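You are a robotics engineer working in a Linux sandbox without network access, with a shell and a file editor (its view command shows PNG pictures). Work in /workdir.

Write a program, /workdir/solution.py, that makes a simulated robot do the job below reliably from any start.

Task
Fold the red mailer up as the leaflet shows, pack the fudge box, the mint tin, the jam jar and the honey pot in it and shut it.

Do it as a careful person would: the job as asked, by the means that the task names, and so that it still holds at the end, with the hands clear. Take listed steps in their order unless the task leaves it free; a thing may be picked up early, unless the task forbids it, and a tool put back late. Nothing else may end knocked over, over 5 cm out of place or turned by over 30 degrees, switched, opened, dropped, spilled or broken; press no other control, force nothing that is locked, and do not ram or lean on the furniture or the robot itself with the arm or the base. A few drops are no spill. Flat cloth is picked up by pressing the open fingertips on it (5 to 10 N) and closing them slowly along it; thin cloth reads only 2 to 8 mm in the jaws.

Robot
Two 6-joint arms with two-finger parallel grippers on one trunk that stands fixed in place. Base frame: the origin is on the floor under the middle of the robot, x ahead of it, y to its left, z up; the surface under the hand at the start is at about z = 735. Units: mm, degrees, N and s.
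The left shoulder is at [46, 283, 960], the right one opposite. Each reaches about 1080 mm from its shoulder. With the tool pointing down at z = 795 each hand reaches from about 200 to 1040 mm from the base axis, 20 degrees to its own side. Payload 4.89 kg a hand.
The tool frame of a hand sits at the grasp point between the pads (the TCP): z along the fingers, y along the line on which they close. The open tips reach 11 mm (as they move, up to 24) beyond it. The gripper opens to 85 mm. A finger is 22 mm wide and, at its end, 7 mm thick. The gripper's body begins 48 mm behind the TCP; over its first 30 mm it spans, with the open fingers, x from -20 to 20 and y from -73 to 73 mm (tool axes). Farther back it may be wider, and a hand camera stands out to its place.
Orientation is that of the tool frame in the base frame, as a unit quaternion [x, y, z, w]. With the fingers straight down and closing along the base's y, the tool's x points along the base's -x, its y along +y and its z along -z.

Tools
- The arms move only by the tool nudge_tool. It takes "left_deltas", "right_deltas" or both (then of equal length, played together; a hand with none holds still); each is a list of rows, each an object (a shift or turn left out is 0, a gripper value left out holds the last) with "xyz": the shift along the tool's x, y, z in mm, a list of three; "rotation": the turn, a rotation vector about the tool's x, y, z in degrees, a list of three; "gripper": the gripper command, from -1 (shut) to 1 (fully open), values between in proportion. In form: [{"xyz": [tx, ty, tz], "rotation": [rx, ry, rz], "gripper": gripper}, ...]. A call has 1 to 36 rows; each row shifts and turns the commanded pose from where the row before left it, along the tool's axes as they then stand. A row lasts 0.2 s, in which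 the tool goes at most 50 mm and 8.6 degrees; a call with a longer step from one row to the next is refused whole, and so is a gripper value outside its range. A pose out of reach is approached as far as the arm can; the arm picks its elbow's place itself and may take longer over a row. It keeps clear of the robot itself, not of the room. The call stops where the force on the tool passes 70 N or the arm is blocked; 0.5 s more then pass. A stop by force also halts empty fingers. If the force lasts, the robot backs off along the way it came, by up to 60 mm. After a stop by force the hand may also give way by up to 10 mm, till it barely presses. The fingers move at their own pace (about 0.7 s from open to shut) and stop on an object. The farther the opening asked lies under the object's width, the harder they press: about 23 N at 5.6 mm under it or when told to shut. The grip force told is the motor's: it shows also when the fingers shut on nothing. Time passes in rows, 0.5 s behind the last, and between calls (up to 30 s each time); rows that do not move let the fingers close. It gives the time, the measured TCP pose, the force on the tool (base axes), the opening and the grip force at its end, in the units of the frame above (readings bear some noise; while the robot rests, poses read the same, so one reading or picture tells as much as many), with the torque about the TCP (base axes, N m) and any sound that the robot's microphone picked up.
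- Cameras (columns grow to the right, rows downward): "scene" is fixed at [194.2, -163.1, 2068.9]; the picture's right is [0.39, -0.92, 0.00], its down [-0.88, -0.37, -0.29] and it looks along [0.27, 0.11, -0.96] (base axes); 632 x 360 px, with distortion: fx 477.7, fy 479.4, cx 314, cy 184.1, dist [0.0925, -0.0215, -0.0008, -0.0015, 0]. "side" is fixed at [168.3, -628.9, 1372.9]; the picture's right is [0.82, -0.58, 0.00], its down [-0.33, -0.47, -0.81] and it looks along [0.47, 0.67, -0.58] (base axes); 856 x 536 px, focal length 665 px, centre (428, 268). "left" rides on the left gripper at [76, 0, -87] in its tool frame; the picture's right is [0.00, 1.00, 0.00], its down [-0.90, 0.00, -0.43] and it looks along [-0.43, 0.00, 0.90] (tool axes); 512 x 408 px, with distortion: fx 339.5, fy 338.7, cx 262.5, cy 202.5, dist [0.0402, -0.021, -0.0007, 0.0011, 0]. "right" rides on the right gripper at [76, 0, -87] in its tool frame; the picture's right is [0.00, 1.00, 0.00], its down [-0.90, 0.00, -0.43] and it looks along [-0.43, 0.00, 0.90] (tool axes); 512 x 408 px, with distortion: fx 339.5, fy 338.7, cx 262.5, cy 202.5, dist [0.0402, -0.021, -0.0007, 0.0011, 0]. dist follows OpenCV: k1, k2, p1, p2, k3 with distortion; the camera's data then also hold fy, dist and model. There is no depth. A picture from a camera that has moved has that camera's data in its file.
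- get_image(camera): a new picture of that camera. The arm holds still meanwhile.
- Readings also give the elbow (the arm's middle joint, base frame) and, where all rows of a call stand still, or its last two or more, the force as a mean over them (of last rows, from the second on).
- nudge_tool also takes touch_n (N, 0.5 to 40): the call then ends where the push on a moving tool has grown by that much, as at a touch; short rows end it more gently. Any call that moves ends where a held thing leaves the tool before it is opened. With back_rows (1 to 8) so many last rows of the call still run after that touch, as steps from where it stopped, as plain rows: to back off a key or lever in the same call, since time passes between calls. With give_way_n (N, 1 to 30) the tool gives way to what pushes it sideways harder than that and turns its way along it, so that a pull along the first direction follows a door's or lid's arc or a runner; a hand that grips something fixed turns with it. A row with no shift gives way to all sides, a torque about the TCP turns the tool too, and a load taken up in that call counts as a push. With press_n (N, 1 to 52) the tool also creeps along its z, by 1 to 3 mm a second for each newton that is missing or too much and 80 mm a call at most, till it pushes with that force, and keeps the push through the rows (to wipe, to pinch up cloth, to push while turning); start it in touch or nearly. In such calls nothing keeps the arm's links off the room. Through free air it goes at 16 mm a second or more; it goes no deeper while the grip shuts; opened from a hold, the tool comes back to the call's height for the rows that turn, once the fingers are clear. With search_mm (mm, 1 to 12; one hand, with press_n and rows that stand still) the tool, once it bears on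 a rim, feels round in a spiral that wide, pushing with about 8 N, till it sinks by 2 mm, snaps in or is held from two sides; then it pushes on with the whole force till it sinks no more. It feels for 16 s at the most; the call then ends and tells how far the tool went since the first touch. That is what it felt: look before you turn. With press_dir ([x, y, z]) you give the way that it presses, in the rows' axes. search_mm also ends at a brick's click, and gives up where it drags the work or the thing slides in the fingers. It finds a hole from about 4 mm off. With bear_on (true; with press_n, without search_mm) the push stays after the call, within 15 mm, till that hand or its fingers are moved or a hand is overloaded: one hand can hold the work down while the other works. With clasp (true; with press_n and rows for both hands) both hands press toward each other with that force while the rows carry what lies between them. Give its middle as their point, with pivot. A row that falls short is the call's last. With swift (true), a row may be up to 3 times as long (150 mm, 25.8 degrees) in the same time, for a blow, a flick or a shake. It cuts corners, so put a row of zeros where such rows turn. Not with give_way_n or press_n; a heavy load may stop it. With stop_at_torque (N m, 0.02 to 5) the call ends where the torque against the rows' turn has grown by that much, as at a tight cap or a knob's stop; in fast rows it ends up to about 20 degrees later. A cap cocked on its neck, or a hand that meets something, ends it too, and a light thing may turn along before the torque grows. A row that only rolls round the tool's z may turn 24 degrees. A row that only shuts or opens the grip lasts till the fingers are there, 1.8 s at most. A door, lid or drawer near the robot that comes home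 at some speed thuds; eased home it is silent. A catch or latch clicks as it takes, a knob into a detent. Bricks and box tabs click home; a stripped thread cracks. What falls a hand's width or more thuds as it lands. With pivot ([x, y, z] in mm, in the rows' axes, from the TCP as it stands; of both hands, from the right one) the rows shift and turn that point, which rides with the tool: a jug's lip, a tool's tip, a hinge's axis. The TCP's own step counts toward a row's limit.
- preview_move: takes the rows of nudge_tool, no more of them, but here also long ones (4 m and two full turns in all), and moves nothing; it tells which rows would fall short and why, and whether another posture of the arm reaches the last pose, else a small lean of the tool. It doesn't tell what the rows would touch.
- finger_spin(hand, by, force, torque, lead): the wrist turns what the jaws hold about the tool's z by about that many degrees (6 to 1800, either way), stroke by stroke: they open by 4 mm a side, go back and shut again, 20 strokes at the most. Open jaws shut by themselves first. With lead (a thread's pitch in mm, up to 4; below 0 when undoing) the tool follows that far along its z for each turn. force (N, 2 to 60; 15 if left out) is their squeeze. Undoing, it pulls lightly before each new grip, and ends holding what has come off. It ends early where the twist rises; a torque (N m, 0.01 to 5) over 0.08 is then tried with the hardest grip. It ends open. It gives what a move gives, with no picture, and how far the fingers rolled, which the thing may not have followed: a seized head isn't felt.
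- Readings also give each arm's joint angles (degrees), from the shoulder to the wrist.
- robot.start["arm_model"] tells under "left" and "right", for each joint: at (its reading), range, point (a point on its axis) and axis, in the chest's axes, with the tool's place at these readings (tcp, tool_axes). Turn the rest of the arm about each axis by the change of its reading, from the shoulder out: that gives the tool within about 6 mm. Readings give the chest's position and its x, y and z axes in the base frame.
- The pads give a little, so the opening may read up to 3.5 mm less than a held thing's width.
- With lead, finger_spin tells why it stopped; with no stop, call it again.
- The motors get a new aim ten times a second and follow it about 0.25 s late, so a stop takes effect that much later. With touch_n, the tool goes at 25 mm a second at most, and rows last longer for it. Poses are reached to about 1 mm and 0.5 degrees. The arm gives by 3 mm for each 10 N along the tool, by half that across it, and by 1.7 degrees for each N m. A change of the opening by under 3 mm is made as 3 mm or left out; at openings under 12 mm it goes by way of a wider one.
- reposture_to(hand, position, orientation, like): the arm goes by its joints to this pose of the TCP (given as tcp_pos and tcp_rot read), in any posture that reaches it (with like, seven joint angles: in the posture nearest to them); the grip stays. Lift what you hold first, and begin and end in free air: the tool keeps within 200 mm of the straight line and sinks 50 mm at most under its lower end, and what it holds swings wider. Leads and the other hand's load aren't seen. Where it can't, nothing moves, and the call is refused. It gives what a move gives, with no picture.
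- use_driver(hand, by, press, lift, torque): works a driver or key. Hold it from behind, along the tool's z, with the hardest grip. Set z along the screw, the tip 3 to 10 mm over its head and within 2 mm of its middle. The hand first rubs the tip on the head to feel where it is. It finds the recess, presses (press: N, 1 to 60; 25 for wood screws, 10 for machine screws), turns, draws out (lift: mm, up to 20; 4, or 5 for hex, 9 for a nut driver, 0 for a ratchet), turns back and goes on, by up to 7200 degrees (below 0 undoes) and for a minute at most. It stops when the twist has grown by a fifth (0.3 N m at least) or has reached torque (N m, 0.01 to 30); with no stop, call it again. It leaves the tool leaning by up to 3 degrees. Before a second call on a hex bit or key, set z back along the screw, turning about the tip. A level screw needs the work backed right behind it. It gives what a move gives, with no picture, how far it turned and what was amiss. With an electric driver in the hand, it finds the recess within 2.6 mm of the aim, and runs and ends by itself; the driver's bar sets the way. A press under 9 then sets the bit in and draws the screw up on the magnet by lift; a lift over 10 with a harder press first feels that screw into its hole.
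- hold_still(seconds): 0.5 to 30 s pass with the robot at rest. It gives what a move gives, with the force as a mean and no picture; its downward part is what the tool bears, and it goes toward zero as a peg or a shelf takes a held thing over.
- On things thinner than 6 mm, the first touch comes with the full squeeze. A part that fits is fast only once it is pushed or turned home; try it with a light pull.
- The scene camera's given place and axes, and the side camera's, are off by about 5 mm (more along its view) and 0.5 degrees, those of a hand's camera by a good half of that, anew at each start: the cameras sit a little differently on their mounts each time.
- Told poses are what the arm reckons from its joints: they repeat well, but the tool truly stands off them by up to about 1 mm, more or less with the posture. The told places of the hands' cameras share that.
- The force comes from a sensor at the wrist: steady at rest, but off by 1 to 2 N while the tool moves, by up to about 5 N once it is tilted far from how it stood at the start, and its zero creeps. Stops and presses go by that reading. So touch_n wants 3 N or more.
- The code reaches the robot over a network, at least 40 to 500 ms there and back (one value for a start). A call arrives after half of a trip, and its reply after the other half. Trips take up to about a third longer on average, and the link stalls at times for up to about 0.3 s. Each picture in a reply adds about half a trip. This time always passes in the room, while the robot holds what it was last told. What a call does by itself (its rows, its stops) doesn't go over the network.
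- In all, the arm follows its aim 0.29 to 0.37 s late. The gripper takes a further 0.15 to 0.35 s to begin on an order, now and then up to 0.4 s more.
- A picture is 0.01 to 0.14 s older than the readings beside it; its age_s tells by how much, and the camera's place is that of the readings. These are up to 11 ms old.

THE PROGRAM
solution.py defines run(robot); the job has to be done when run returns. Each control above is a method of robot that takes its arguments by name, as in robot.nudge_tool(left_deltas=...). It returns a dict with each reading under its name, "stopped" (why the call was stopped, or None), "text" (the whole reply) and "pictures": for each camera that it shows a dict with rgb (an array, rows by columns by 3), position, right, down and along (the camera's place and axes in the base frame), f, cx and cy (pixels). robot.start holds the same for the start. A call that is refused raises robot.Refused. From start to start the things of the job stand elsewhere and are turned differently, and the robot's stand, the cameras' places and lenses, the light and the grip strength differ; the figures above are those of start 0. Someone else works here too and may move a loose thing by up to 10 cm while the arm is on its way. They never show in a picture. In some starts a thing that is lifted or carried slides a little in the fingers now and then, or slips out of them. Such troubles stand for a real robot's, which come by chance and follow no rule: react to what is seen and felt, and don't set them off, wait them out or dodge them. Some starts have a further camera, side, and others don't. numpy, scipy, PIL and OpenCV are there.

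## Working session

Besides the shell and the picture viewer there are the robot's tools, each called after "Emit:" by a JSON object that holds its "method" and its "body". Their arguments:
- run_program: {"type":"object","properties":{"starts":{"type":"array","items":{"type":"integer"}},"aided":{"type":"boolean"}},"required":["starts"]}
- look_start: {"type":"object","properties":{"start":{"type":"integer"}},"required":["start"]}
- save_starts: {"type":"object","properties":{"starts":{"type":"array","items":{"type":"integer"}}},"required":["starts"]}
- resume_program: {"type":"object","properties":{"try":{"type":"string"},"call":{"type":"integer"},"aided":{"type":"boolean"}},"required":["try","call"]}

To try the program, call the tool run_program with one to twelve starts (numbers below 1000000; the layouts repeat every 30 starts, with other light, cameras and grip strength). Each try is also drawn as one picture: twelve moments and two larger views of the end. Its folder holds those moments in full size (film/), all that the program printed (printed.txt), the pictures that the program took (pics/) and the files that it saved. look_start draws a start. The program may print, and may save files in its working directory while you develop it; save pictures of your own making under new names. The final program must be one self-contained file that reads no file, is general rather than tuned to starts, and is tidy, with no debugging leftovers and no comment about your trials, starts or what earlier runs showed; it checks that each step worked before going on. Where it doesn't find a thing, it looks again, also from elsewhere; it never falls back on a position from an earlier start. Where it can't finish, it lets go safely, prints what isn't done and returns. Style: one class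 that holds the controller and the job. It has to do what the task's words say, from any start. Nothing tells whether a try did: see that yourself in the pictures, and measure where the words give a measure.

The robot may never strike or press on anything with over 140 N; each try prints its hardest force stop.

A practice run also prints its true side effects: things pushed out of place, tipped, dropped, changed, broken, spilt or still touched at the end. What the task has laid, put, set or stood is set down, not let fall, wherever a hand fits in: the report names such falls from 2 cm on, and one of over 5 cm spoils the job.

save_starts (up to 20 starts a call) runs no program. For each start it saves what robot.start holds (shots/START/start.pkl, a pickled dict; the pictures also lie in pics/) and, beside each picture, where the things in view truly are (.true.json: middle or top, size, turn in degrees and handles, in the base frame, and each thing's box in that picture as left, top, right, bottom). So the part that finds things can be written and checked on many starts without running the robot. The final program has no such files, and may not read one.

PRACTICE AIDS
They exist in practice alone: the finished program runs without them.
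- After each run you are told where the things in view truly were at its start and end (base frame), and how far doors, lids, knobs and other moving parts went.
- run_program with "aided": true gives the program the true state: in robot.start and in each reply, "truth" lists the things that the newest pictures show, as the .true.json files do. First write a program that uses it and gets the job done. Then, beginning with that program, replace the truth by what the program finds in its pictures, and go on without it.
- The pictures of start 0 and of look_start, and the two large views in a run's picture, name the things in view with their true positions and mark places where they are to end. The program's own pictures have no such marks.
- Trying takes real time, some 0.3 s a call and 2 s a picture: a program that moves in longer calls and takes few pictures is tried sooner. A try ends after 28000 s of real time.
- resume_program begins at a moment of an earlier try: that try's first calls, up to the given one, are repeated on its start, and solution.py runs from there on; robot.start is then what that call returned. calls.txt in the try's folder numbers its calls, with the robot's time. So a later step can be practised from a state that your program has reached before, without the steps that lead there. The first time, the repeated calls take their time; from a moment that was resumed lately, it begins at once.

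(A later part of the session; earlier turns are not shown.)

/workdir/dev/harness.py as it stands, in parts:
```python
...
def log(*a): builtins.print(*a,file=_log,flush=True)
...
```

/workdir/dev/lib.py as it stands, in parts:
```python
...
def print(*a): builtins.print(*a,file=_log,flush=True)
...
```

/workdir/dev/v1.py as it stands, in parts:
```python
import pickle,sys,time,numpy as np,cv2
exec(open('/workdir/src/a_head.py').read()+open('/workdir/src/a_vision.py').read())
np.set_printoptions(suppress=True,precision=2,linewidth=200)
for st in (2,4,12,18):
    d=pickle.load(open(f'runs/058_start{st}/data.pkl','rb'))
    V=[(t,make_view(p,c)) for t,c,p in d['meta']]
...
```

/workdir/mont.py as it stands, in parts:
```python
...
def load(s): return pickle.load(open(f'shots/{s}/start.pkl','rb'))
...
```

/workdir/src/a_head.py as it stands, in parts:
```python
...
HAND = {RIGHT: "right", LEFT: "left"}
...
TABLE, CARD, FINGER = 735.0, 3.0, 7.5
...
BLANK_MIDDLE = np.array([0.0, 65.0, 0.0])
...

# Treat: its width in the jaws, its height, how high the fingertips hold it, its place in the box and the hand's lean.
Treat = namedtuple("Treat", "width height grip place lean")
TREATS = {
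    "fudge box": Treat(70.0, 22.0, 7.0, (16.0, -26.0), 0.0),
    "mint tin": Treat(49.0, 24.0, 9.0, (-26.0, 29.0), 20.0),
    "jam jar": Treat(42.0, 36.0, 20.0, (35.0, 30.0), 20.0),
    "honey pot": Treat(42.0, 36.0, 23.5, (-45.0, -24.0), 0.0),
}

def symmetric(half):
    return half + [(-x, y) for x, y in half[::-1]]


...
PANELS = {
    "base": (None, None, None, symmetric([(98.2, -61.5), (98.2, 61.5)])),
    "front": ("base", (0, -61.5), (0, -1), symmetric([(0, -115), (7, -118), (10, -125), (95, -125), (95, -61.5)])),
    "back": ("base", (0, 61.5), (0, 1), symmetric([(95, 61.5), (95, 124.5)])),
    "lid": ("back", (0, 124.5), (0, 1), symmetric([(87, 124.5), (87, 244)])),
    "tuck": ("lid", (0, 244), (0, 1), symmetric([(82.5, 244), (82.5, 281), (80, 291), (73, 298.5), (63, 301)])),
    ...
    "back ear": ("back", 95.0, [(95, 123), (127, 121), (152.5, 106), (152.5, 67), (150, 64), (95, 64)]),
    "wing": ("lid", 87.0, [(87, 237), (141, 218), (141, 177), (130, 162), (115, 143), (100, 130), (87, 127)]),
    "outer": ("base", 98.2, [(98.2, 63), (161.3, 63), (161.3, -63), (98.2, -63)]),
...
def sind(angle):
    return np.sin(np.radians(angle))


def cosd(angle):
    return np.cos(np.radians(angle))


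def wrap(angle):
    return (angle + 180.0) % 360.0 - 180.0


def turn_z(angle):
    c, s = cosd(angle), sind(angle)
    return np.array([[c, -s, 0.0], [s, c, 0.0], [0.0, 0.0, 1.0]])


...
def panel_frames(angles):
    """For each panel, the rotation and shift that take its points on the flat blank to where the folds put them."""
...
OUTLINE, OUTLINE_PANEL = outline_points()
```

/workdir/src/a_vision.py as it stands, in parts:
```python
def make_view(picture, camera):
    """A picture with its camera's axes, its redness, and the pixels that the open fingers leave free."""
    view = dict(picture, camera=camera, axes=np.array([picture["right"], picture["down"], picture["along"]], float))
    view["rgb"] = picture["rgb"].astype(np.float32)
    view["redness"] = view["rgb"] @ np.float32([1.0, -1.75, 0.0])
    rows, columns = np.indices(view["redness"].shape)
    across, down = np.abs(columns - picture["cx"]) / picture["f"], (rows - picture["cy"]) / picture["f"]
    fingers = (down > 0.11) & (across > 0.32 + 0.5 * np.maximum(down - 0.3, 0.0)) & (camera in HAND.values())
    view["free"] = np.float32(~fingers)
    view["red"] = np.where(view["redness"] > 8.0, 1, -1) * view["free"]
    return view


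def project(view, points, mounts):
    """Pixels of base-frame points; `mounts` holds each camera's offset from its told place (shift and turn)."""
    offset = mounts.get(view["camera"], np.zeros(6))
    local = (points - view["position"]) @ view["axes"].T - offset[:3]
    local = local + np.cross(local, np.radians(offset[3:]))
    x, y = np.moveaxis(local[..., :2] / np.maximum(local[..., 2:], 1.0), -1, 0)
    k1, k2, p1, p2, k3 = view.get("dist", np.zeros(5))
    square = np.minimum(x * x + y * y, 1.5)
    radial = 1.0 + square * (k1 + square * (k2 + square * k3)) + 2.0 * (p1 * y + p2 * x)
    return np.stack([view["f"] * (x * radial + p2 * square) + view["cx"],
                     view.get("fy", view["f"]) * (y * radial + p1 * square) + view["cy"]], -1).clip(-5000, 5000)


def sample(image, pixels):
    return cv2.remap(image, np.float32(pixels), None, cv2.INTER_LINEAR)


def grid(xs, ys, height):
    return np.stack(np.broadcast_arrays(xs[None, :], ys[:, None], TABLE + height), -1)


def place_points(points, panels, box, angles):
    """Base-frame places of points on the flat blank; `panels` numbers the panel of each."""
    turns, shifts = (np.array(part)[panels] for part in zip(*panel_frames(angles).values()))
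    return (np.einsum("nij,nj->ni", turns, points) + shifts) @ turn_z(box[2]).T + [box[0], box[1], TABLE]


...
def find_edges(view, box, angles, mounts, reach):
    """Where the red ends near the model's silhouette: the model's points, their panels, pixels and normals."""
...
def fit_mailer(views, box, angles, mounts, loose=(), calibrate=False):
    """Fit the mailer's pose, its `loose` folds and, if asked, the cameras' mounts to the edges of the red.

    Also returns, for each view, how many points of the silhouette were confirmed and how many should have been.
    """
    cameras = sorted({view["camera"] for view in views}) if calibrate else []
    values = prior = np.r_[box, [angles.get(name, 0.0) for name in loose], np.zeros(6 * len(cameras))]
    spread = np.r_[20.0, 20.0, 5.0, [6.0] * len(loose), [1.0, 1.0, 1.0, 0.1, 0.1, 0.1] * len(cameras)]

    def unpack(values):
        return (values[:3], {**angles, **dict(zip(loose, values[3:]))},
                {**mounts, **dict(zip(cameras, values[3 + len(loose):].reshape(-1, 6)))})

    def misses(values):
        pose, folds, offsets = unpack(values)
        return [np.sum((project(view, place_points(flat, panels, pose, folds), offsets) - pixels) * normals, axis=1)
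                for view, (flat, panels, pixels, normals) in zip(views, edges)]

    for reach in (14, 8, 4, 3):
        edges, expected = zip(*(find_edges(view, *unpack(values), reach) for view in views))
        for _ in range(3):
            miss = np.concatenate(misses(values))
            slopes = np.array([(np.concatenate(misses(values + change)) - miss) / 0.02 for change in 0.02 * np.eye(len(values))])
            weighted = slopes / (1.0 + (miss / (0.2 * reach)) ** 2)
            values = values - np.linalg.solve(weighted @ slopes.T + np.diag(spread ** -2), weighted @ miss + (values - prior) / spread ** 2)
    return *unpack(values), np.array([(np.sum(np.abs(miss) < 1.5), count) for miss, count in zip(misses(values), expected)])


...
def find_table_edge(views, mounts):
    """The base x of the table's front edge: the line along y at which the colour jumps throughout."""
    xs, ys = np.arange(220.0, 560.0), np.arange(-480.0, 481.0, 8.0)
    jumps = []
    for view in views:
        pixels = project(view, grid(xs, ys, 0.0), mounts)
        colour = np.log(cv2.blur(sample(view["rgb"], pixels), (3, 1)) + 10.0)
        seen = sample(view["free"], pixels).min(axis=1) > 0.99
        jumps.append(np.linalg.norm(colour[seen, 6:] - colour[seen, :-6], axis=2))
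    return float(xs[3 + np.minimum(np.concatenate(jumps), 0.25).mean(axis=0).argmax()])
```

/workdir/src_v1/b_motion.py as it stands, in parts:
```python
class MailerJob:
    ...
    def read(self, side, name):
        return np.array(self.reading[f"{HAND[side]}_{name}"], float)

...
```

View /workdir/v0.png

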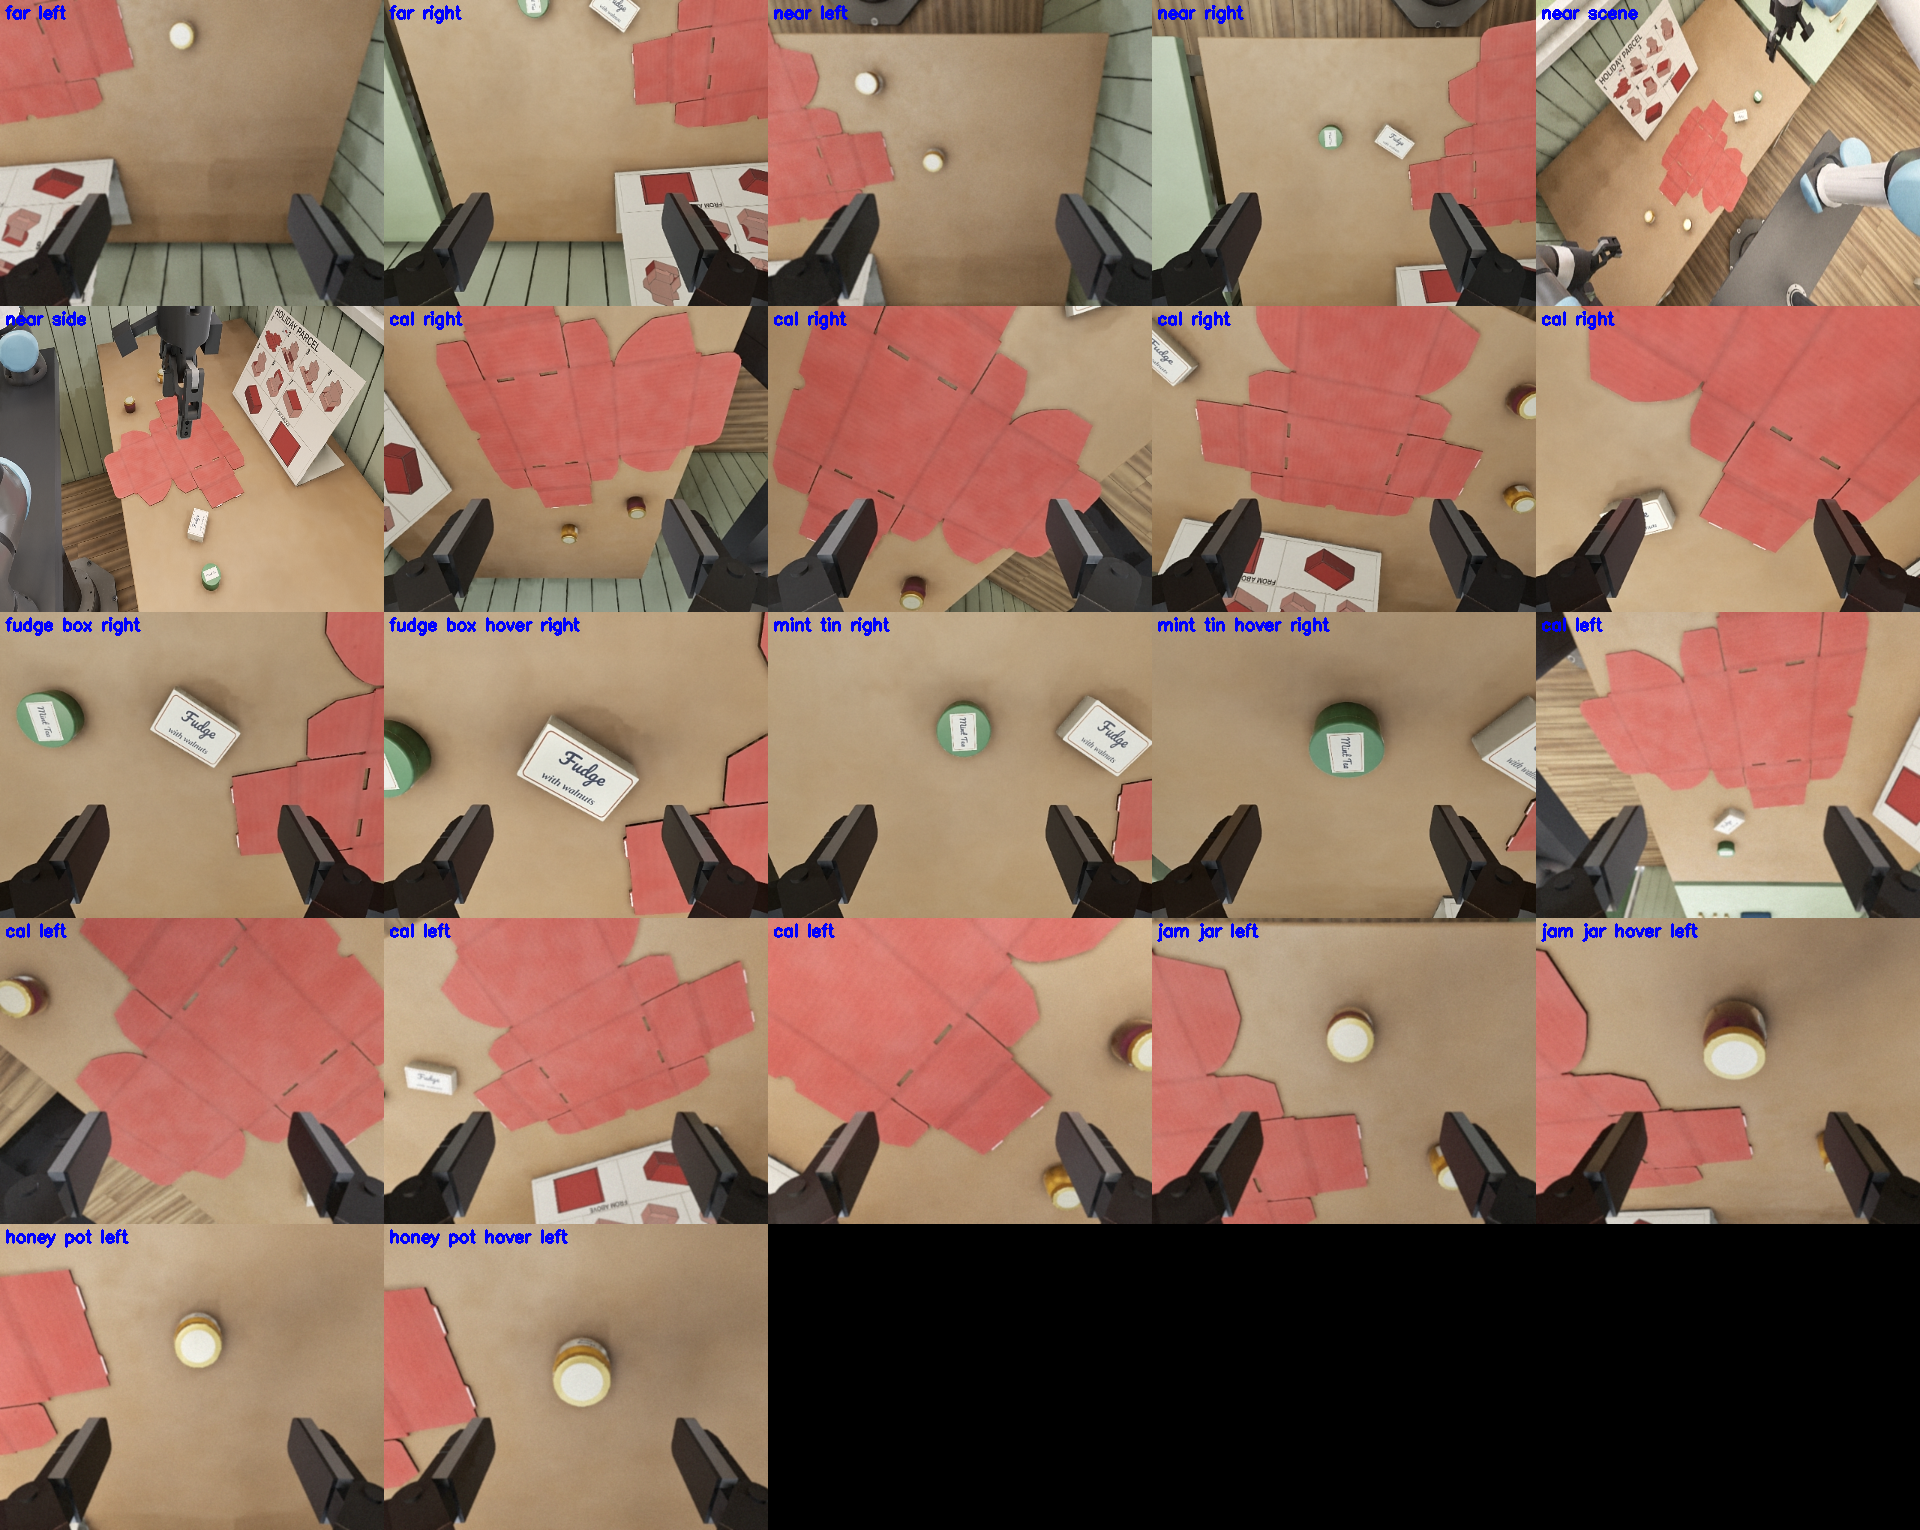

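```bash
cd /workdir; sed -i 's/np.float32(\[1.0, -1.75, 0.0\])/np.float32([1.0, -1.48, 0.0])/; s/\[1.0, 1.0, 1.0, 0.1, 0.1, 0.1\]/[2.0, 2.0, 4.0, 0.25, 0.25, 0.25]/; s/xs, ys = np.arange(220.0, 560.0)/xs, ys = np.arange(235.0, 560.0)/; s/sample(view\["free"\], pixels).min(axis=1) > 0.99$/sample(view["free"], pixels).min(axis=1) > 0.99/' src/a_vision.py; python3 dev/v1.py; cat > dev/v3.py <<'E'
import pickle,sys,time,numpy as np,cv2
exec(open('/workdir/src/a_head.py').read()+open('/workdir/src/a_vision.py').read())
np.set_printoptions(suppress=True,precision=2,linewidth=200)
acc={}
for st in (2,4,12,18):
    d=pickle.load(open(f'runs/058_start{st}/data.pkl','rb'))
    cv=[make_view(p,c) for t,c,p in d['meta'] if t in('cal','far','near') and c in('left','right')]
    b,_,m,q=fit_mailer(cv,d['box'],{},{},calibrate=True)
    for v in cv:
        (flat,pan,pix,nor),_=find_edges(v,b,{},m,4)
        P=place_points(flat,pan,b,{}); miss=np.sum((pix-project(v,P,m))*nor,1)
        sc=np.linalg.norm(P-v['position'],axis=1)/v['f']
        for f,e in zip(flat,miss*sc): acc.setdefault((abs(round(f[0])),round(f[1])),[]).append(e)
im=np.full((900,560,3),255,np.uint8)
for (x,y),e in acc.items():
    if len(e)<5: continue
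    cv2.putText(im,f'{np.median(e):.1f}',(int(20+x*2),int(620-y*2)),0,0.33,(0,0,255) if abs(np.median(e))>.6 else (0,0,0),1)
cv2.imwrite('v0.png',im); print(np.median(np.concatenate(list(acc.values()))),np.std(np.concatenate(list(acc.values()))))
E
python3 dev/v3.py
```

```text
2 true [613.49  68.14 -81.04] coarse [-2.69 -3.3   0.04] fit [-0.68 -3.25 -0.07] cal [ 0.48 -1.12  0.05] times 0.3 0.1 0.8
    {'left': array([ 2.29,  0.71,  0.65,  0.12, -0.06, -0.31]), 'right': array([-1.3 ,  1.18, -8.17,  0.03,  0.21,  0.1 ])} [[109, 113], [86, 86], [127, 131], [38, 38], [203, 208], [156, 162], [179, 185], [69, 72], [210, 218], [142, 152], [176, 182], [67, 74]]
    edge 238.0
      single right [ 0.25 -0.25  0.07] [-1.81 -0.23 -0.13]
      single right [ 0.27  0.1  -0.09] [ 3.82  3.75 -0.39]
      single right [0.55 0.77 0.08] [-0.14 -2.6   0.44]
      single right [ 0.6   0.16 -0.19] [-1.77  2.26  0.51]
      single left [0.02 0.01 0.02] [-1.13  0.39 -0.25]
      single left [-0.29 -0.39 -0.06] [-2.02  0.89 -0.45]
      single left [-0.19  0.03  0.01] [-0.6  -0.82 -0.29]
      single left [ 0.05 -0.11  0.03] [ 0.2  -0.86 -0.29]
4 true [673.01 -16.16  59.49] coarse [-1.72 -1.34  0.51] fit [-1.79 -1.58 -0.48] cal [-0.06  0.1   0.02] times 0.4 0.1 0.8
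    {'left': array([ 0.99, -0.33,  1.63, -0.01,  0.18, -0.17]), 'right': array([-0.7 ,  3.14,  4.54,  0.11,  0.15, -0.08])} [[97, 101], [80, 82], [68, 69], [62, 65], [181, 193], [118, 120], [194, 200], [66, 66], [201, 212], [131, 144], [175, 183], [58, 66]]
    edge 238.0
      single right [ 0.33  0.29 -0.1 ] [ 0.84 -4.16 -0.24]
      single right [ 0.56  0.8  -0.01] [ 2.71 -3.72 -0.48]
      single right [-0.06  0.48 -0.04] [-2.54 -1.26 -0.26]
      single right [-0.03  0.33  0.08] [-0.94  0.18 -0.78]
      single left [ 0.01 -0.34 -0.01] [-2.23 -0.1  -0.22]
      single left [-0.14 -0.57  0.03] [-1.49  0.34 -0.23]
      single left [-0.5  -0.15  0.05] [-1.34 -2.65 -0.16]
      single left [ 0.01 -0.4  -0.01] [ 2.27 -1.46 -0.  ]
12 true [546.9  -91.01 -12.54] coarse [-0.41  2.43  0.54] fit [-0.63 -4.7   0.16] cal [-1.19  0.87 -0.01] times 0.4 0.1 0.9
    {'left': array([-0.82, -2.71,  9.4 , -0.25, -0.14,  0.11]), 'right': array([ 1.83,  0.81, -3.61,  0.04,  0.28, -0.12])} [[58, 64], [83, 83], [48, 57], [82, 83], [195, 203], [132, 145], [160, 170], [71, 73], [194, 197], [118, 129], [173, 185], [74, 88]]
    edge 238.0
      single right [-0.09 -0.21  0.01] [ 3.68 -0.21 -0.2 ]
      single right [ 0.35 -0.46  0.03] [ 3.48 -0.16 -0.1 ]
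      single right [ 0.32  0.38 -0.01] [ 1.63 -4.47  0.03]
      single right [ 0.99 -0.57 -0.06] [-2.72 -1.02 -0.39]
      single left [-0.4   0.8  -0.02] [-2.85  1.06 -0.27]
      single left [-0.53  0.33 -0.04] [-2.57 -0.25  0.14]
      single left [ 0.35  0.05 -0.05] [ 4.   -2.36  0.7 ]
      single left [-0.41  0.61 -0.1 ] [-0.33  6.23  0.76]
18 true [607.2  -13.1   98.68] coarse [ 2.   -1.73  0.32] fit [-1.09 -2.12  0.58] cal [-2.12 -0.22  0.18] times 0.4 0.1 0.9
    {'left': array([-0.69,  0.03, -0.81, -0.03, -0.08, -0.1 ]), 'right': array([ 1.62, -0.79, -5.67,  0.05, -0.1 ,  0.09])} [[68, 68], [81, 81], [69, 75], [89, 93], [204, 222], [121, 141], [174, 185], [65, 80], [200, 207], [106, 119], [182, 188], [65, 82]]
    edge 238.0
      single right [ 0.16 -0.18 -0.06] [2.22 3.68 0.22]
      single right [ 0.11 -0.02  0.08] [1.95 1.65 0.08]
      single right [-0.03  0.29 -0.02] [ 1.68 -0.07  0.  ]
      single right [ 0.11 -0.09  0.11] [ 1.35 -0.34  0.5 ]
      single left [0.02 0.21 0.05] [ 1.59  0.24 -0.02]
      single left [-0.29 -0.49 -0.07] [ 0.7  -1.47 -0.16]
      single left [-0.68 -0.05  0.  ] [-0.32  1.1  -0.11]
      single left [ 0.24  0.2  -0.07] [-1.11  0.43 -0.18]
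0.1366295932644812 0.8829251238966741<string>:254: RuntimeWarning: Mean of empty slice.
numpy/_core/_methods.py:136: RuntimeWarning: invalid value encountered in divide
  ret = um.true_divide(
```

View /workdir/v0.png

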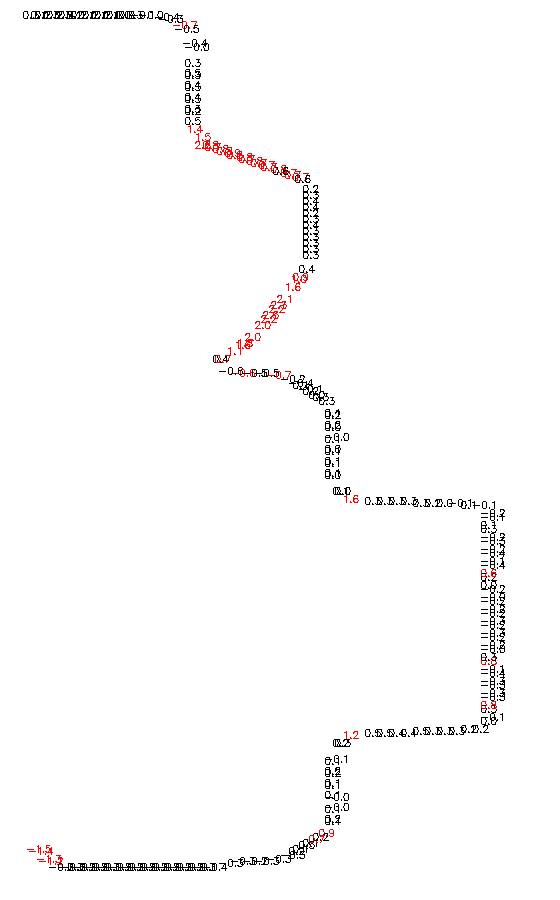

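```bash
cd /workdir; python3 - <<'E'
p='/workdir/src/a_head.py'; s=open(p).read()
s=s.replace("[(87, 237), (141, 218), (141, 177), (130, 162), (115, 143), (100, 130), (87, 127)]","[(87, 239), (141.3, 218.6), (141.3, 177), (131.3, 161), (117, 141.5), (100.7, 129), (87, 127)]")
s=s.replace("[(0, -115), (7, -118), (10, -125), (95, -125), (95, -61.5)]","[(0, -113.5), (8, -117), (11, -124.7), (95, -124.7), (95, -61.5)]")
open(p,'w').write(s)
p='/workdir/src/a_vision.py'; s=open(p).read()
i=s.index("    jumps = []")
s=s[:i]+'''    jumps, counts = 0.0, 1.0
    for view in views:
        pixels = project(view, grid(xs, ys, 0.0), mounts)
        colour = np.log(cv2.blur(sample(view["rgb"], pixels), (3, 1)) + 10.0)
        free = sample(view["free"], pixels) > 0.99
        seen = free[:, 10:] & free[:, :-10]
        jumps += np.sum(seen * np.minimum(np.linalg.norm(colour[:, 8:-2] - colour[:, 2:-8], axis=2), 0.25), axis=0)
        counts += seen.sum(axis=0)
    return float(xs[5 + (jumps / (counts + 10)).argmax()])


'''
open(p,'w').write(s)
E
python3 dev/v1.py | grep -v single; cat > dev/v4.py <<'E'
import pickle,sys,time,numpy as np,cv2
exec(open('/workdir/src/a_head.py').read()+open('/workdir/src/a_vision.py').read())
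np.set_printoptions(suppress=True,precision=2,linewidth=200)
rows=[]
for st in (2,4,12,18):
    d=pickle.load(open(f'runs/058_start{st}/data.pkl','rb'))
    row=[]
    for n in TREATS:
        c=d['things'][n]['centre']
        for tag in ('near',n,n+' hover'):
            v=[make_view(p,cam) for t,cam,p in d['meta'] if t==tag and cam==('left' if c[1]>0 else 'right')][0]
            g=grid(c[0]+np.arange(-50,50,.66),c[1]+np.arange(-50,50,.66),TREATS[n].height)
            im=sample(v['rgb'],project(v,g,{})); row.append(im)
    row=np.hstack(row); rows.append(row)
    r=row+1; rows.append(np.dstack([np.clip((r[...,2]/r[...,0]-.4)*400,0,255)]*3))
cv2.imwrite('v0.png',np.vstack(rows)[:,:,::-1])
E
python3 dev/v4.py
```

```text
2 true [613.49  68.14 -81.04] coarse [ 2.31 -3.3   0.04] fit [-0.91 -3.25 -0.1 ] cal [ 0.43 -1.13  0.06] times 0.4 0.1 0.8
    {'left': array([ 2.07,  0.75,  0.44,  0.12, -0.02, -0.32]), 'right': array([-1.16,  0.97, -8.37,  0.  ,  0.17,  0.12])} [[112, 112], [85, 85], [130, 130], [38, 38], [205, 205], [161, 161], [183, 184], [73, 73], [216, 217], [151, 151], [183, 183], [73, 74]]
    edge 436.0
4 true [673.01 -16.16  59.49] coarse [-1.72 -1.34  0.51] fit [-2.26 -2.15 -0.39] cal [ 0.01 -0.05  0.02] times 0.3 0.1 0.8
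    {'left': array([ 1.28, -0.12,  1.5 ,  0.  ,  0.14, -0.15]), 'right': array([-0.55,  3.07,  4.56,  0.1 ,  0.13, -0.1 ])} [[100, 102], [81, 82], [68, 68], [64, 64], [184, 188], [112, 117], [196, 198], [66, 66], [206, 210], [142, 143], [177, 180], [65, 66]]
    edge 333.0
12 true [546.9  -91.01 -12.54] coarse [-0.41  2.43  0.54] fit [-0.66 -4.75  0.12] cal [-1.21  0.83 -0.  ] times 0.4 0.1 0.8
    {'left': array([-0.65, -2.05,  8.54, -0.15, -0.16,  0.09]), 'right': array([ 1.99,  0.42, -3.94, -0.02,  0.27, -0.15])} [[64, 64], [84, 84], [54, 56], [83, 84], [199, 203], [142, 143], [167, 167], [72, 74], [192, 196], [128, 130], [182, 182], [79, 86]]
    edge 382.0
18 true [607.2  -13.1   98.68] coarse [-3.   -1.73  0.32] fit [-0.96 -1.77  0.56] cal [-1.88 -0.06  0.2 ] times 0.3 0.1 0.8
    {'left': array([-0.55,  0.24, -1.08, -0.01, -0.1 , -0.1 ]), 'right': array([ 1.94, -0.53, -5.92,  0.07, -0.12,  0.06])} [[69, 69], [81, 81], [73, 74], [93, 93], [216, 221], [137, 138], [182, 183], [70, 80], [203, 204], [116, 117], [184, 186], [79, 80]]
    edge 334.0[ WARN:0@0.498] global loadsave.cpp:1063 imwrite_ Unsupported depth image for selected encoder is fallbacked to CV_8U.
```

View /workdir/v0.png

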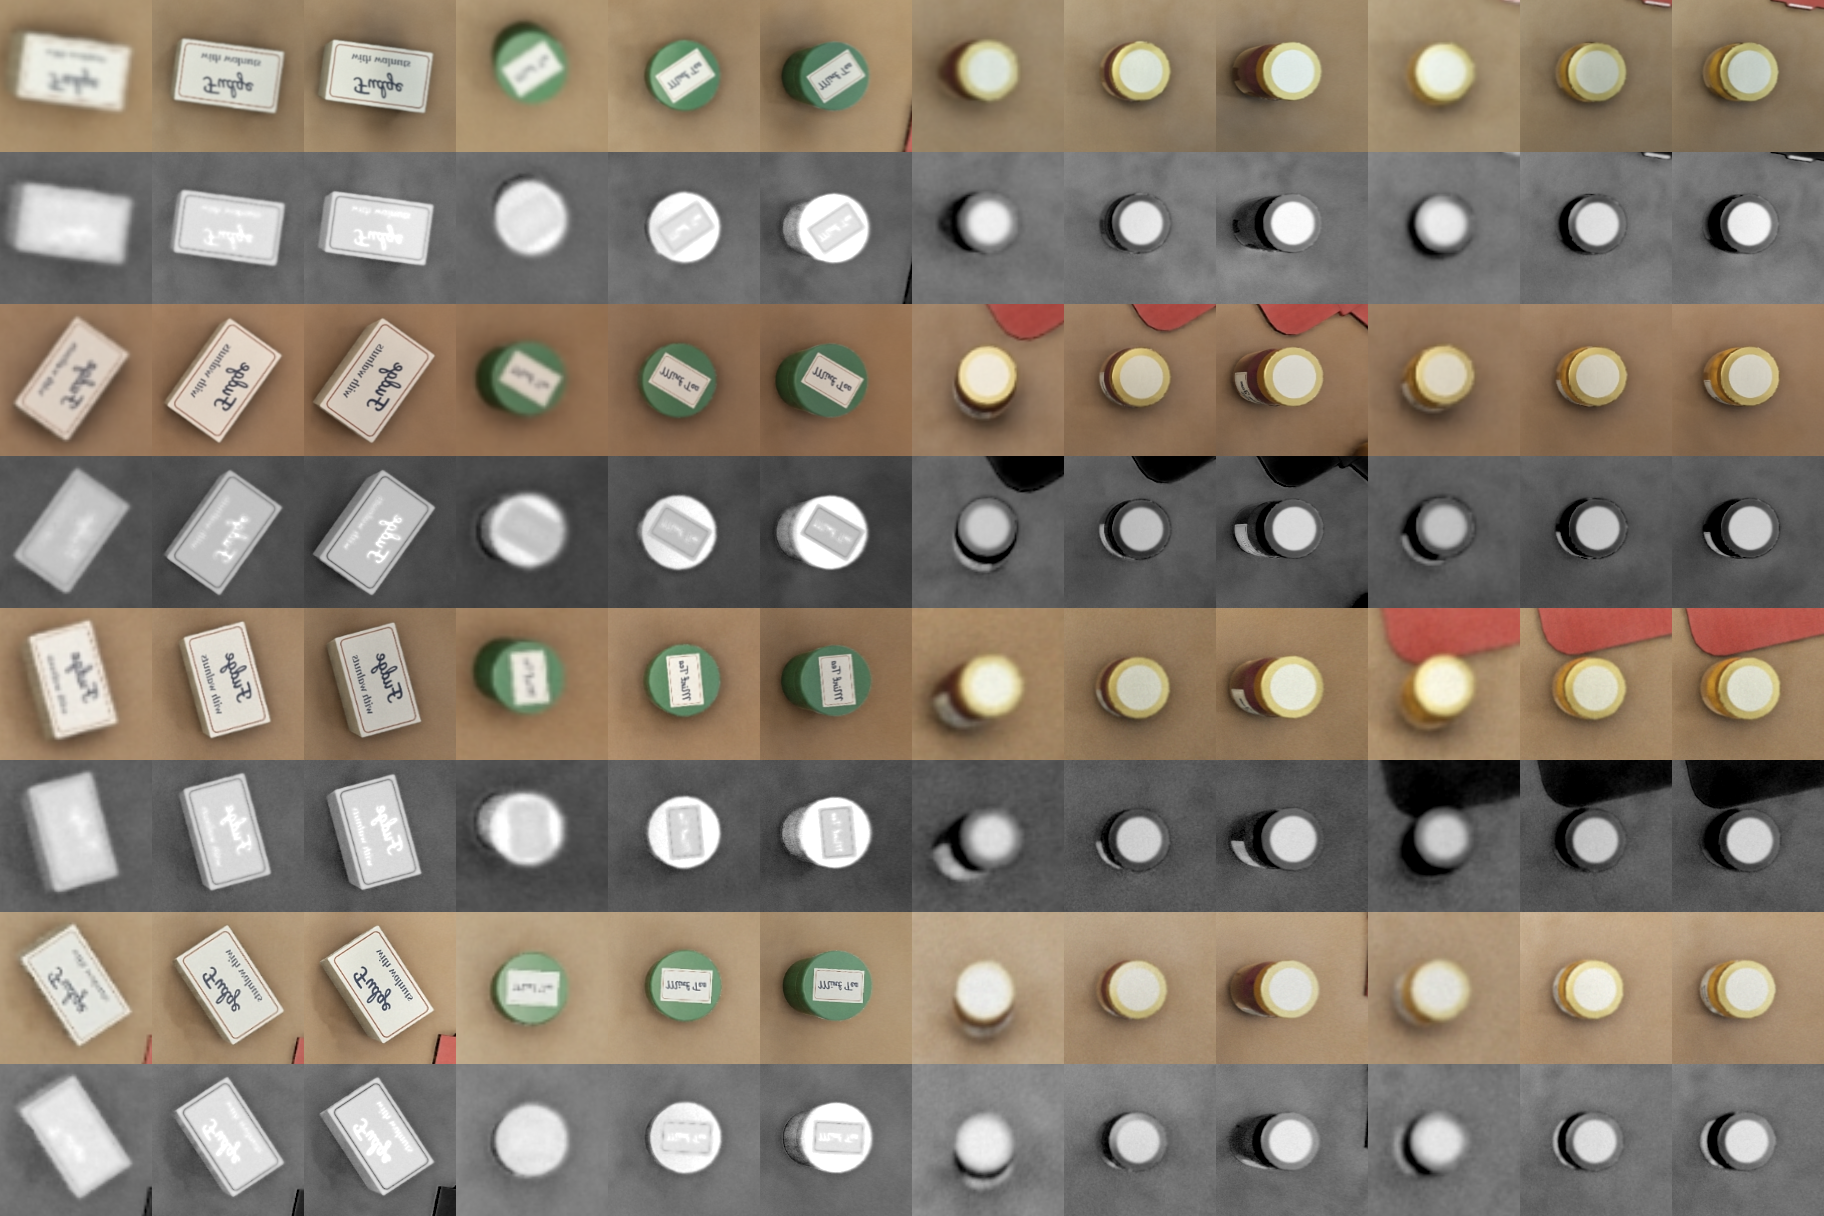

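```bash
cd /workdir; cat > src/a_vision.py <<'E'
def make_view(picture, camera):
    """A picture with its camera's axes, its redness, and the pixels that the open fingers leave free."""
    view = dict(picture, camera=camera, axes=np.array([picture["right"], picture["down"], picture["along"]], float))
    view["rgb"] = picture["rgb"].astype(np.float32)
    view["redness"] = view["rgb"] @ np.float32([1.0, -1.48, 0.0])
    rows, columns = np.indices(view["redness"].shape)
    across, down = np.abs(columns - picture["cx"]) / picture["f"], (rows - picture["cy"]) / picture["f"]
    fingers = (down > 0.11) & (across > 0.32 + 0.5 * np.maximum(down - 0.3, 0.0)) & (camera in HAND.values())
    view["free"] = np.float32(~fingers)
    view["red"] = np.where(view["redness"] > 8.0, 1, -1).astype(np.float32) * view["free"]
    return view


def remounted(view, mounts):
    """The view with its camera's offset from the told place (a shift and a turn in its own axes) put right."""
    offset = mounts.get(view["camera"], np.zeros(6))
    return dict(view, position=view["position"] + offset[:3] @ view["axes"],
                axes=Rotation.from_rotvec(offset[3:], degrees=True).as_matrix() @ view["axes"])


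def project(view, points):
    local = (points - view["position"]) @ view["axes"].T
    x, y = np.moveaxis(local[..., :2] / np.maximum(local[..., 2:], 1.0), -1, 0)
    k1, k2, p1, p2, k3 = view.get("dist", np.zeros(5))
    square = np.minimum(x * x + y * y, 1.5)
    radial = 1.0 + square * (k1 + square * (k2 + square * k3)) + 2.0 * (p1 * y + p2 * x)
    return np.stack([view["f"] * (x * radial + p2 * square) + view["cx"],
                     view.get("fy", view["f"]) * (y * radial + p1 * square) + view["cy"]], -1).clip(-5000, 5000)


def sample(image, pixels):
    return cv2.remap(image, np.float32(pixels), None, cv2.INTER_LINEAR)


def grid(xs, ys, height):
    return np.stack(np.broadcast_arrays(xs[None, :], ys[:, None], TABLE + height), -1)


def place_points(points, panels, box, angles):
    """Base-frame places of points on the flat blank; `panels` numbers the panel of each."""
    turns, shifts = (np.array(part)[panels] for part in zip(*panel_frames(angles).values()))
    return (np.einsum("nij,nj->ni", turns, points) + shifts) @ turn_z(box[2]).T + [box[0], box[1], TABLE]


def faces(view, box, angles):
    """The outline points of all panels on the face that each turns to the camera: on the blank, and as pixels."""
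    low, high = (place_points(OUTLINE[:, :3] + [0, 0, z], OUTLINE_PANEL, box, angles) for z in (0.0, CARD))
    upper = np.sum((view["position"] - low) * (high - low), axis=1) > CARD ** 2 / 2
    return OUTLINE[:, :3] + np.outer(upper, [0, 0, CARD]), project(view, np.where(upper[:, None], high, low))


def silhouette(view, pixels):
    mask = np.zeros(view["red"].shape, np.float32)
    for outline in np.split(np.int32(16 * pixels), np.flatnonzero(np.diff(OUTLINE_PANEL)) + 1):
        cv2.fillPoly(mask, [outline], 1.0, shift=4)
    return mask


def find_edges(view, box, angles, reach):
    """Where the red ends near the model's silhouette: the model's points, their panels, pixels and normals."""
    flat, pixels = faces(view, box, angles)
    along, outward = (project(view, place_points(flat + OUTLINE[:, part], OUTLINE_PANEL, box, angles)) - pixels
                      for part in (slice(3, 6), slice(6, 9)))
    normals = along[:, ::-1] * [1, -1] / np.maximum(np.linalg.norm(along, axis=1, keepdims=True), 1e-9)
    normals *= np.sign(np.sum(normals * outward, axis=1, keepdims=True))
    steps = np.arange(-reach - 3.0, reach + 3.1, 0.5)
    lines = pixels[:, None] + steps[:, None] * normals[:, None]
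    model = sample(silhouette(view, pixels), lines)
    usable = ((model[:, (steps >= 2.0) & (steps <= 5.0)].max(axis=1) < 0.5)
              & (model[:, (steps <= -2.0) & (steps >= -4.0)].min(axis=1) > 0.5)
              & (sample(view["free"], lines).min(axis=1) > 0.99))
    profile = sample(view["redness"], lines)
    inside, middle, outside = profile[:, :-12], profile[:, 6:-6], profile[:, 12:]
    level = middle - (inside + outside) / 2
    crossing = (level[:, :-1] >= 0) & (level[:, 1:] < 0) & (inside[:, 1:] > 14.0) & (outside[:, 1:] < 4.0)
    offsets = steps[6:-7] + 0.5 * level[:, :-1] / np.maximum(level[:, :-1] - level[:, 1:], 1e-6)
    offsets = np.take_along_axis(offsets, np.where(crossing, np.abs(offsets), 99.0).argmin(axis=1)[:, None], 1)
    found = usable & crossing.any(axis=1)
    return (flat[found], OUTLINE_PANEL[found], (pixels + offsets * normals)[found], normals[found]), usable.sum()


def fit_mailer(views, box, angles, loose=(), cameras=()):
    """Fit the mailer's pose, its `loose` folds and the mounts of `cameras` to the edges of the red."""
    values = prior = np.r_[box, [angles.get(name, 0.0) for name in loose], np.zeros(6 * len(cameras))]
    spread = np.r_[20.0, 20.0, 5.0, [6.0] * len(loose), [2.0, 2.0, 4.0, 0.25, 0.25, 0.25] * len(cameras)]

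    def unpack(values):
        return (values[:3], {**angles, **dict(zip(loose, values[3:]))},
                dict(zip(cameras, values[3 + len(loose):].reshape(-1, 6))))

    def misses(values):
        pose, folds, mounts = unpack(values)
        return [np.sum((project(remounted(view, mounts), place_points(flat, panels, pose, folds)) - pixels) * normals, 1)
                for view, (flat, panels, pixels, normals) in zip(views, edges)]

    for reach in (14, 8, 4, 3):
        pose, folds, mounts = unpack(values)
        edges, expected = zip(*(find_edges(remounted(view, mounts), pose, folds, reach) for view in views))
        for _ in range(3):
            miss = np.concatenate(misses(values))
            slopes = np.array([np.concatenate(misses(values + change)) - miss for change in 0.02 * np.eye(len(values))]) / 0.02
            weighted = slopes / (1.0 + (miss / (0.2 * reach)) ** 2)
            values = values - np.linalg.solve(weighted @ slopes.T + np.diag(spread ** -2),
                                              weighted @ miss + (values - prior) / spread ** 2)
    return Fit(*unpack(values), np.array([np.sum(np.abs(miss) < 1.5) for miss in misses(values)]), np.array(expected))


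def search_blank(views):
    """The rough pose of the flat blank: its shape is tried at all places and turns on a map of the red."""
    xs, ys = np.arange(150.0, 1100.0, 5.0), np.arange(-600.0, 600.0, 5.0)
    red = np.sign(sum(sample(view["red"], project(view, grid(xs, ys, CARD))) for view in views))
    trials = []
    for heading in range(0, 360, 3):
        shape = np.zeros((113, 113), np.float32)
        for *_, outline in PANELS.values():
            corners = (np.array(outline) - BLANK_MIDDLE[:2]) @ turn_z(heading)[:2, :2].T / 5.0 + 56
            cv2.fillPoly(shape, [np.int32(16 * corners)], 1.0, shift=4)
        score = cv2.filter2D(red, -1, 2.0 * shape - cv2.dilate(shape, np.ones((7, 7))), borderType=cv2.BORDER_CONSTANT)
        row, column = np.unravel_index(score.argmax(), score.shape)
        trials.append((score.max(), *([xs[column], ys[row]] - (turn_z(heading) @ BLANK_MIDDLE)[:2]), wrap(heading)))
    return np.array(max(trials)[1:])


def find_table_edge(views):
    """The base x of the table's front edge: the line along y at which the colour jumps throughout."""
    xs, ys = np.arange(235.0, 560.0), np.arange(-480.0, 481.0, 8.0)
    jumps, counts = 0.0, 10.0
    for view in views:
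        pixels = project(view, grid(xs, ys, 0.0))
        colour = np.log(cv2.blur(sample(view["rgb"], pixels), (3, 1)) + 10.0)
        free = sample(view["free"], pixels) > 0.99
        seen = free[:, 10:] & free[:, :-10]
        jumps += np.sum(seen * np.minimum(np.linalg.norm(colour[:, 8:-2] - colour[:, 2:-8], axis=2), 0.25), axis=0)
        counts += seen.sum(axis=0)
    return float(xs[5 + (jumps / counts).argmax()])


def find_treat(view, name, floor=0.0):
    """Every place (x, y, yaw) at which a view shows this treat: a white top of the right size in the right surround."""
    treat, rgb = TREATS[name], view["rgb"] + 5.0
    tan = (view["red"] < 0) & (rgb[..., 2] < 0.82 * rgb[..., 0]) & (rgb[..., 0] > 70.0)
    if tan.sum() < 500:
        return []
    colour = np.log(rgb / np.median(rgb[tan], axis=0))
    xs, ys = (np.arange(-450.0, 450.0) + middle for middle in view["position"][:2] + 250.0 * view["axes"][2, :2])

    def seen_at(height):
        pixels = project(view, grid(xs, ys, floor + height))
        red, green, blue = np.moveaxis(sample(colour, pixels), -1, 0)
        return (blue - red > 0.17) & (green - red < 0.33) & (blue > -0.2), red, green, sample(view["free"], pixels)

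    white, red, green, free = seen_at(treat.height)
    if name == "fudge box":
        white &= seen_at(2.0)[0]
    places = []
    for contour in cv2.findContours(cv2.morphologyEx(np.uint8(white), cv2.MORPH_CLOSE, np.ones((3, 3))),
                                    cv2.RETR_EXTERNAL, cv2.CHAIN_APPROX_SIMPLE)[0]:
        middle, size, yaw = cv2.minAreaRect(contour)
        if np.abs(np.sort(size)[::-1] + 1.0 - treat.label).max() > 3.5 + 0.06 * treat.label[0]:
            continue
        blob = cv2.fillPoly(np.zeros(white.shape, np.uint8), [cv2.convexHull(contour)], 1)
        distance = cv2.distanceTransform(1 - blob, cv2.DIST_L2, 3)
        ring = (distance > 2.0) & (distance < 4.5)
        if cv2.contourArea(contour) < 0.62 * np.prod(treat.label) or free[ring].min() < 0.5:
            continue
        rows, columns = np.nonzero(blob)
        spot = np.array([xs[0] + columns.mean(), ys[0] + rows.mean()])
        in_green = np.mean(green[ring] - red[ring] > 0.33) > 0.4
        if name in ("jam jar", "honey pot"):
            gold = np.mean((green[ring] > np.median(green[blob > 0]) - 0.25) & ~white[ring]) > 0.6
            if not gold or (filling(view, spot, floor) > 0) != (name == "jam jar"):
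                continue
        if in_green == (name == "mint tin"):
            places.append(np.r_[spot, yaw + 90.0 * (size[0] < size[1])])
    return places


def filling(view, spot, floor):
    """Above zero where the side of a jar shows red jam, below where it shows amber honey."""
    towards = np.degrees(np.arctan2(*(view["position"][:2] - spot)[::-1])) + np.arange(-60.0, 61.0, 6.0)
    side = np.stack(np.broadcast_arrays(spot[0] + 20.0 * cosd(towards), spot[1] + 20.0 * sind(towards),
                                        TABLE + floor + np.arange(8.0, 25.0, 2.0)[:, None]), -1)
    return np.mean(np.log(sample(view["rgb"], project(view, side)) + 5.0) @ [1.0, -2.0, 1.0]) + 0.2


E
python3 - <<'E'
p='/workdir/src/a_head.py'; s=open(p).read()
i=s.index("# Treat:"); k=s.index("def symmetric")
s=s[:i]+'''# Treat: its width in the jaws, its height, the size of the white on its top, how high the fingertips hold it,
# its place in the box and the hand's lean.
Treat = namedtuple("Treat", "width height label grip place lean")
TREATS = {
    "fudge box": Treat(70.0, 22.0, (70.0, 42.0), 7.0, (16.0, -26.0), 0.0),
    "mint tin": Treat(49.0, 24.0, (34.0, 22.0), 9.0, (-26.0, 29.0), 20.0),
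    "jam jar": Treat(42.0, 36.0, (29.0, 29.0), 20.0, (35.0, 30.0), 20.0),
    "honey pot": Treat(42.0, 36.0, (29.0, 29.0), 23.5, (-45.0, -24.0), 0.0),
}
# Fit: the mailer's pose and folds, the cameras' offsets, and for each view the edge points confirmed and expected.
Fit = namedtuple("Fit", "box angles mounts confirmed expected")


'''+s[k:]
open(p,'w').write(s)
E
cat > dev/v1.py <<'E'
import pickle,sys,time,numpy as np,cv2
exec(open('/workdir/src/a_head.py').read()+open('/workdir/src/a_vision.py').read())
np.set_printoptions(suppress=True,precision=1,linewidth=200)
for st in (2,4,12,18):
    d=pickle.load(open(f'runs/058_start{st}/data.pkl','rb'))
    V=[(t,make_view(p,c)) for t,c,p in d['meta'] if c in('left','right')]
    sv=[v for t,v in V if t in('far','near')]
    b=search_blank(sv); f=fit_mailer([v for t,v in V if t in('cal','far','near')],b,{},cameras=('left','right'))
    print(st,f.box-d['box'],f.confirmed.sum()/f.expected.sum())
    for n in TREATS:
        T=d['things'][n]; o=''; t0=time.time()
        for t,v in V:
            v=remounted(v,f.mounts)
            for p in find_treat(v,n):
                o+=f" {t[:3]}{'H' if 'hover' in t else ''}{p[:2]-T['centre'][:2]}"+(f"{wrap(2*(p[2]-T['yaw']))/2:.1f}" if n=='fudge box' else '')+(f"({filling(v,p[:2],0):.1f})" if n[0] in 'jh' else '')
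        print('  ',n,o,round((time.time()-t0)/len(V),2))
E
python3 dev/v1.py
```

```text
2 [ 0.4 -1.1  0.1] 0.9981401115933044
   fudge box  far[ 2.  -0.9]-0.6 nea[ 5.1 -0.1]-0.9 fud[ 1.4 -0.6]-0.2 fudH[ 2.2 -0.6]-0.4 0.15
   mint tin  min[ 0.3 -0.7] 0.07
   jam jar  far[ 0.8 -2.3](0.1) nea[ 0.6 -1.7](0.3) jam[ 1.  -1.6](0.3) jamH[ 1.  -1.4](0.4) hon[ 1.  -1.4](0.4) honH[ 1.4 -1.1](0.5) 0.08
   honey pot  hon[ 1.  -0.9](-0.2) honH[ 1.4 -0.8](-0.3) 0.08
4 [ 0.  -0.1  0. ] 0.9845013477088949
   fudge box  nea[ 0.9 -1. ]-0.5 fud[1.6 0.2]-0.3 fudH[1.6 0.1]-0.2 0.14
   mint tin  min[ 0.4 -0. ] minH[ 1.6 -0.1] 0.08
   jam jar  jam[ 0.9 -0.5](0.4) jamH[ 1.4 -0.8](0.4) 0.08
   honey pot  nea[ 0.4 -0.9](-0.0) hon[ 1.2 -1. ](-0.1) honH[ 1.3 -1. ](-0.1) 0.08
12 [-1.2  0.8 -0. ] 0.9850238257317904
   fudge box  far[ 0.1 -0.6]0.2 nea[2.  0.3]-0.1 fud[ 1.  -0.5]0.2 fudH[ 2.5 -0.8]0.3 0.15
   mint tin  min[0.5 0.3] 0.08
   jam jar  far[-0.8  0.1](0.2) jam[-1.1  1. ](0.3) jamH[-1.2  0.6](0.4) hon[-0.9  0.8](0.4) 0.09
   honey pot  hon[-0.9  1.5](-0.2) honH[-1.1  1.6](-0.2) 0.09
18 [-1.9 -0.1  0.2] 0.9849279161205766
   fudge box  nea[0.1 1.1]-0.4 fud[ 1.  -1.6]-0.3 fudH[ 2.3 -2.5]-0.2 cal[ 3.5 -3.2]1.0 0.15
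   mint tin  0.09
   jam jar  jam[-2.6 -1.9](0.2) jamH[-0.2 -0.5](0.4) 0.09
   honey pot  hon[-0.6 -0.3](-0.0) honH[-0.3 -0.3](-0.1) 0.09
```

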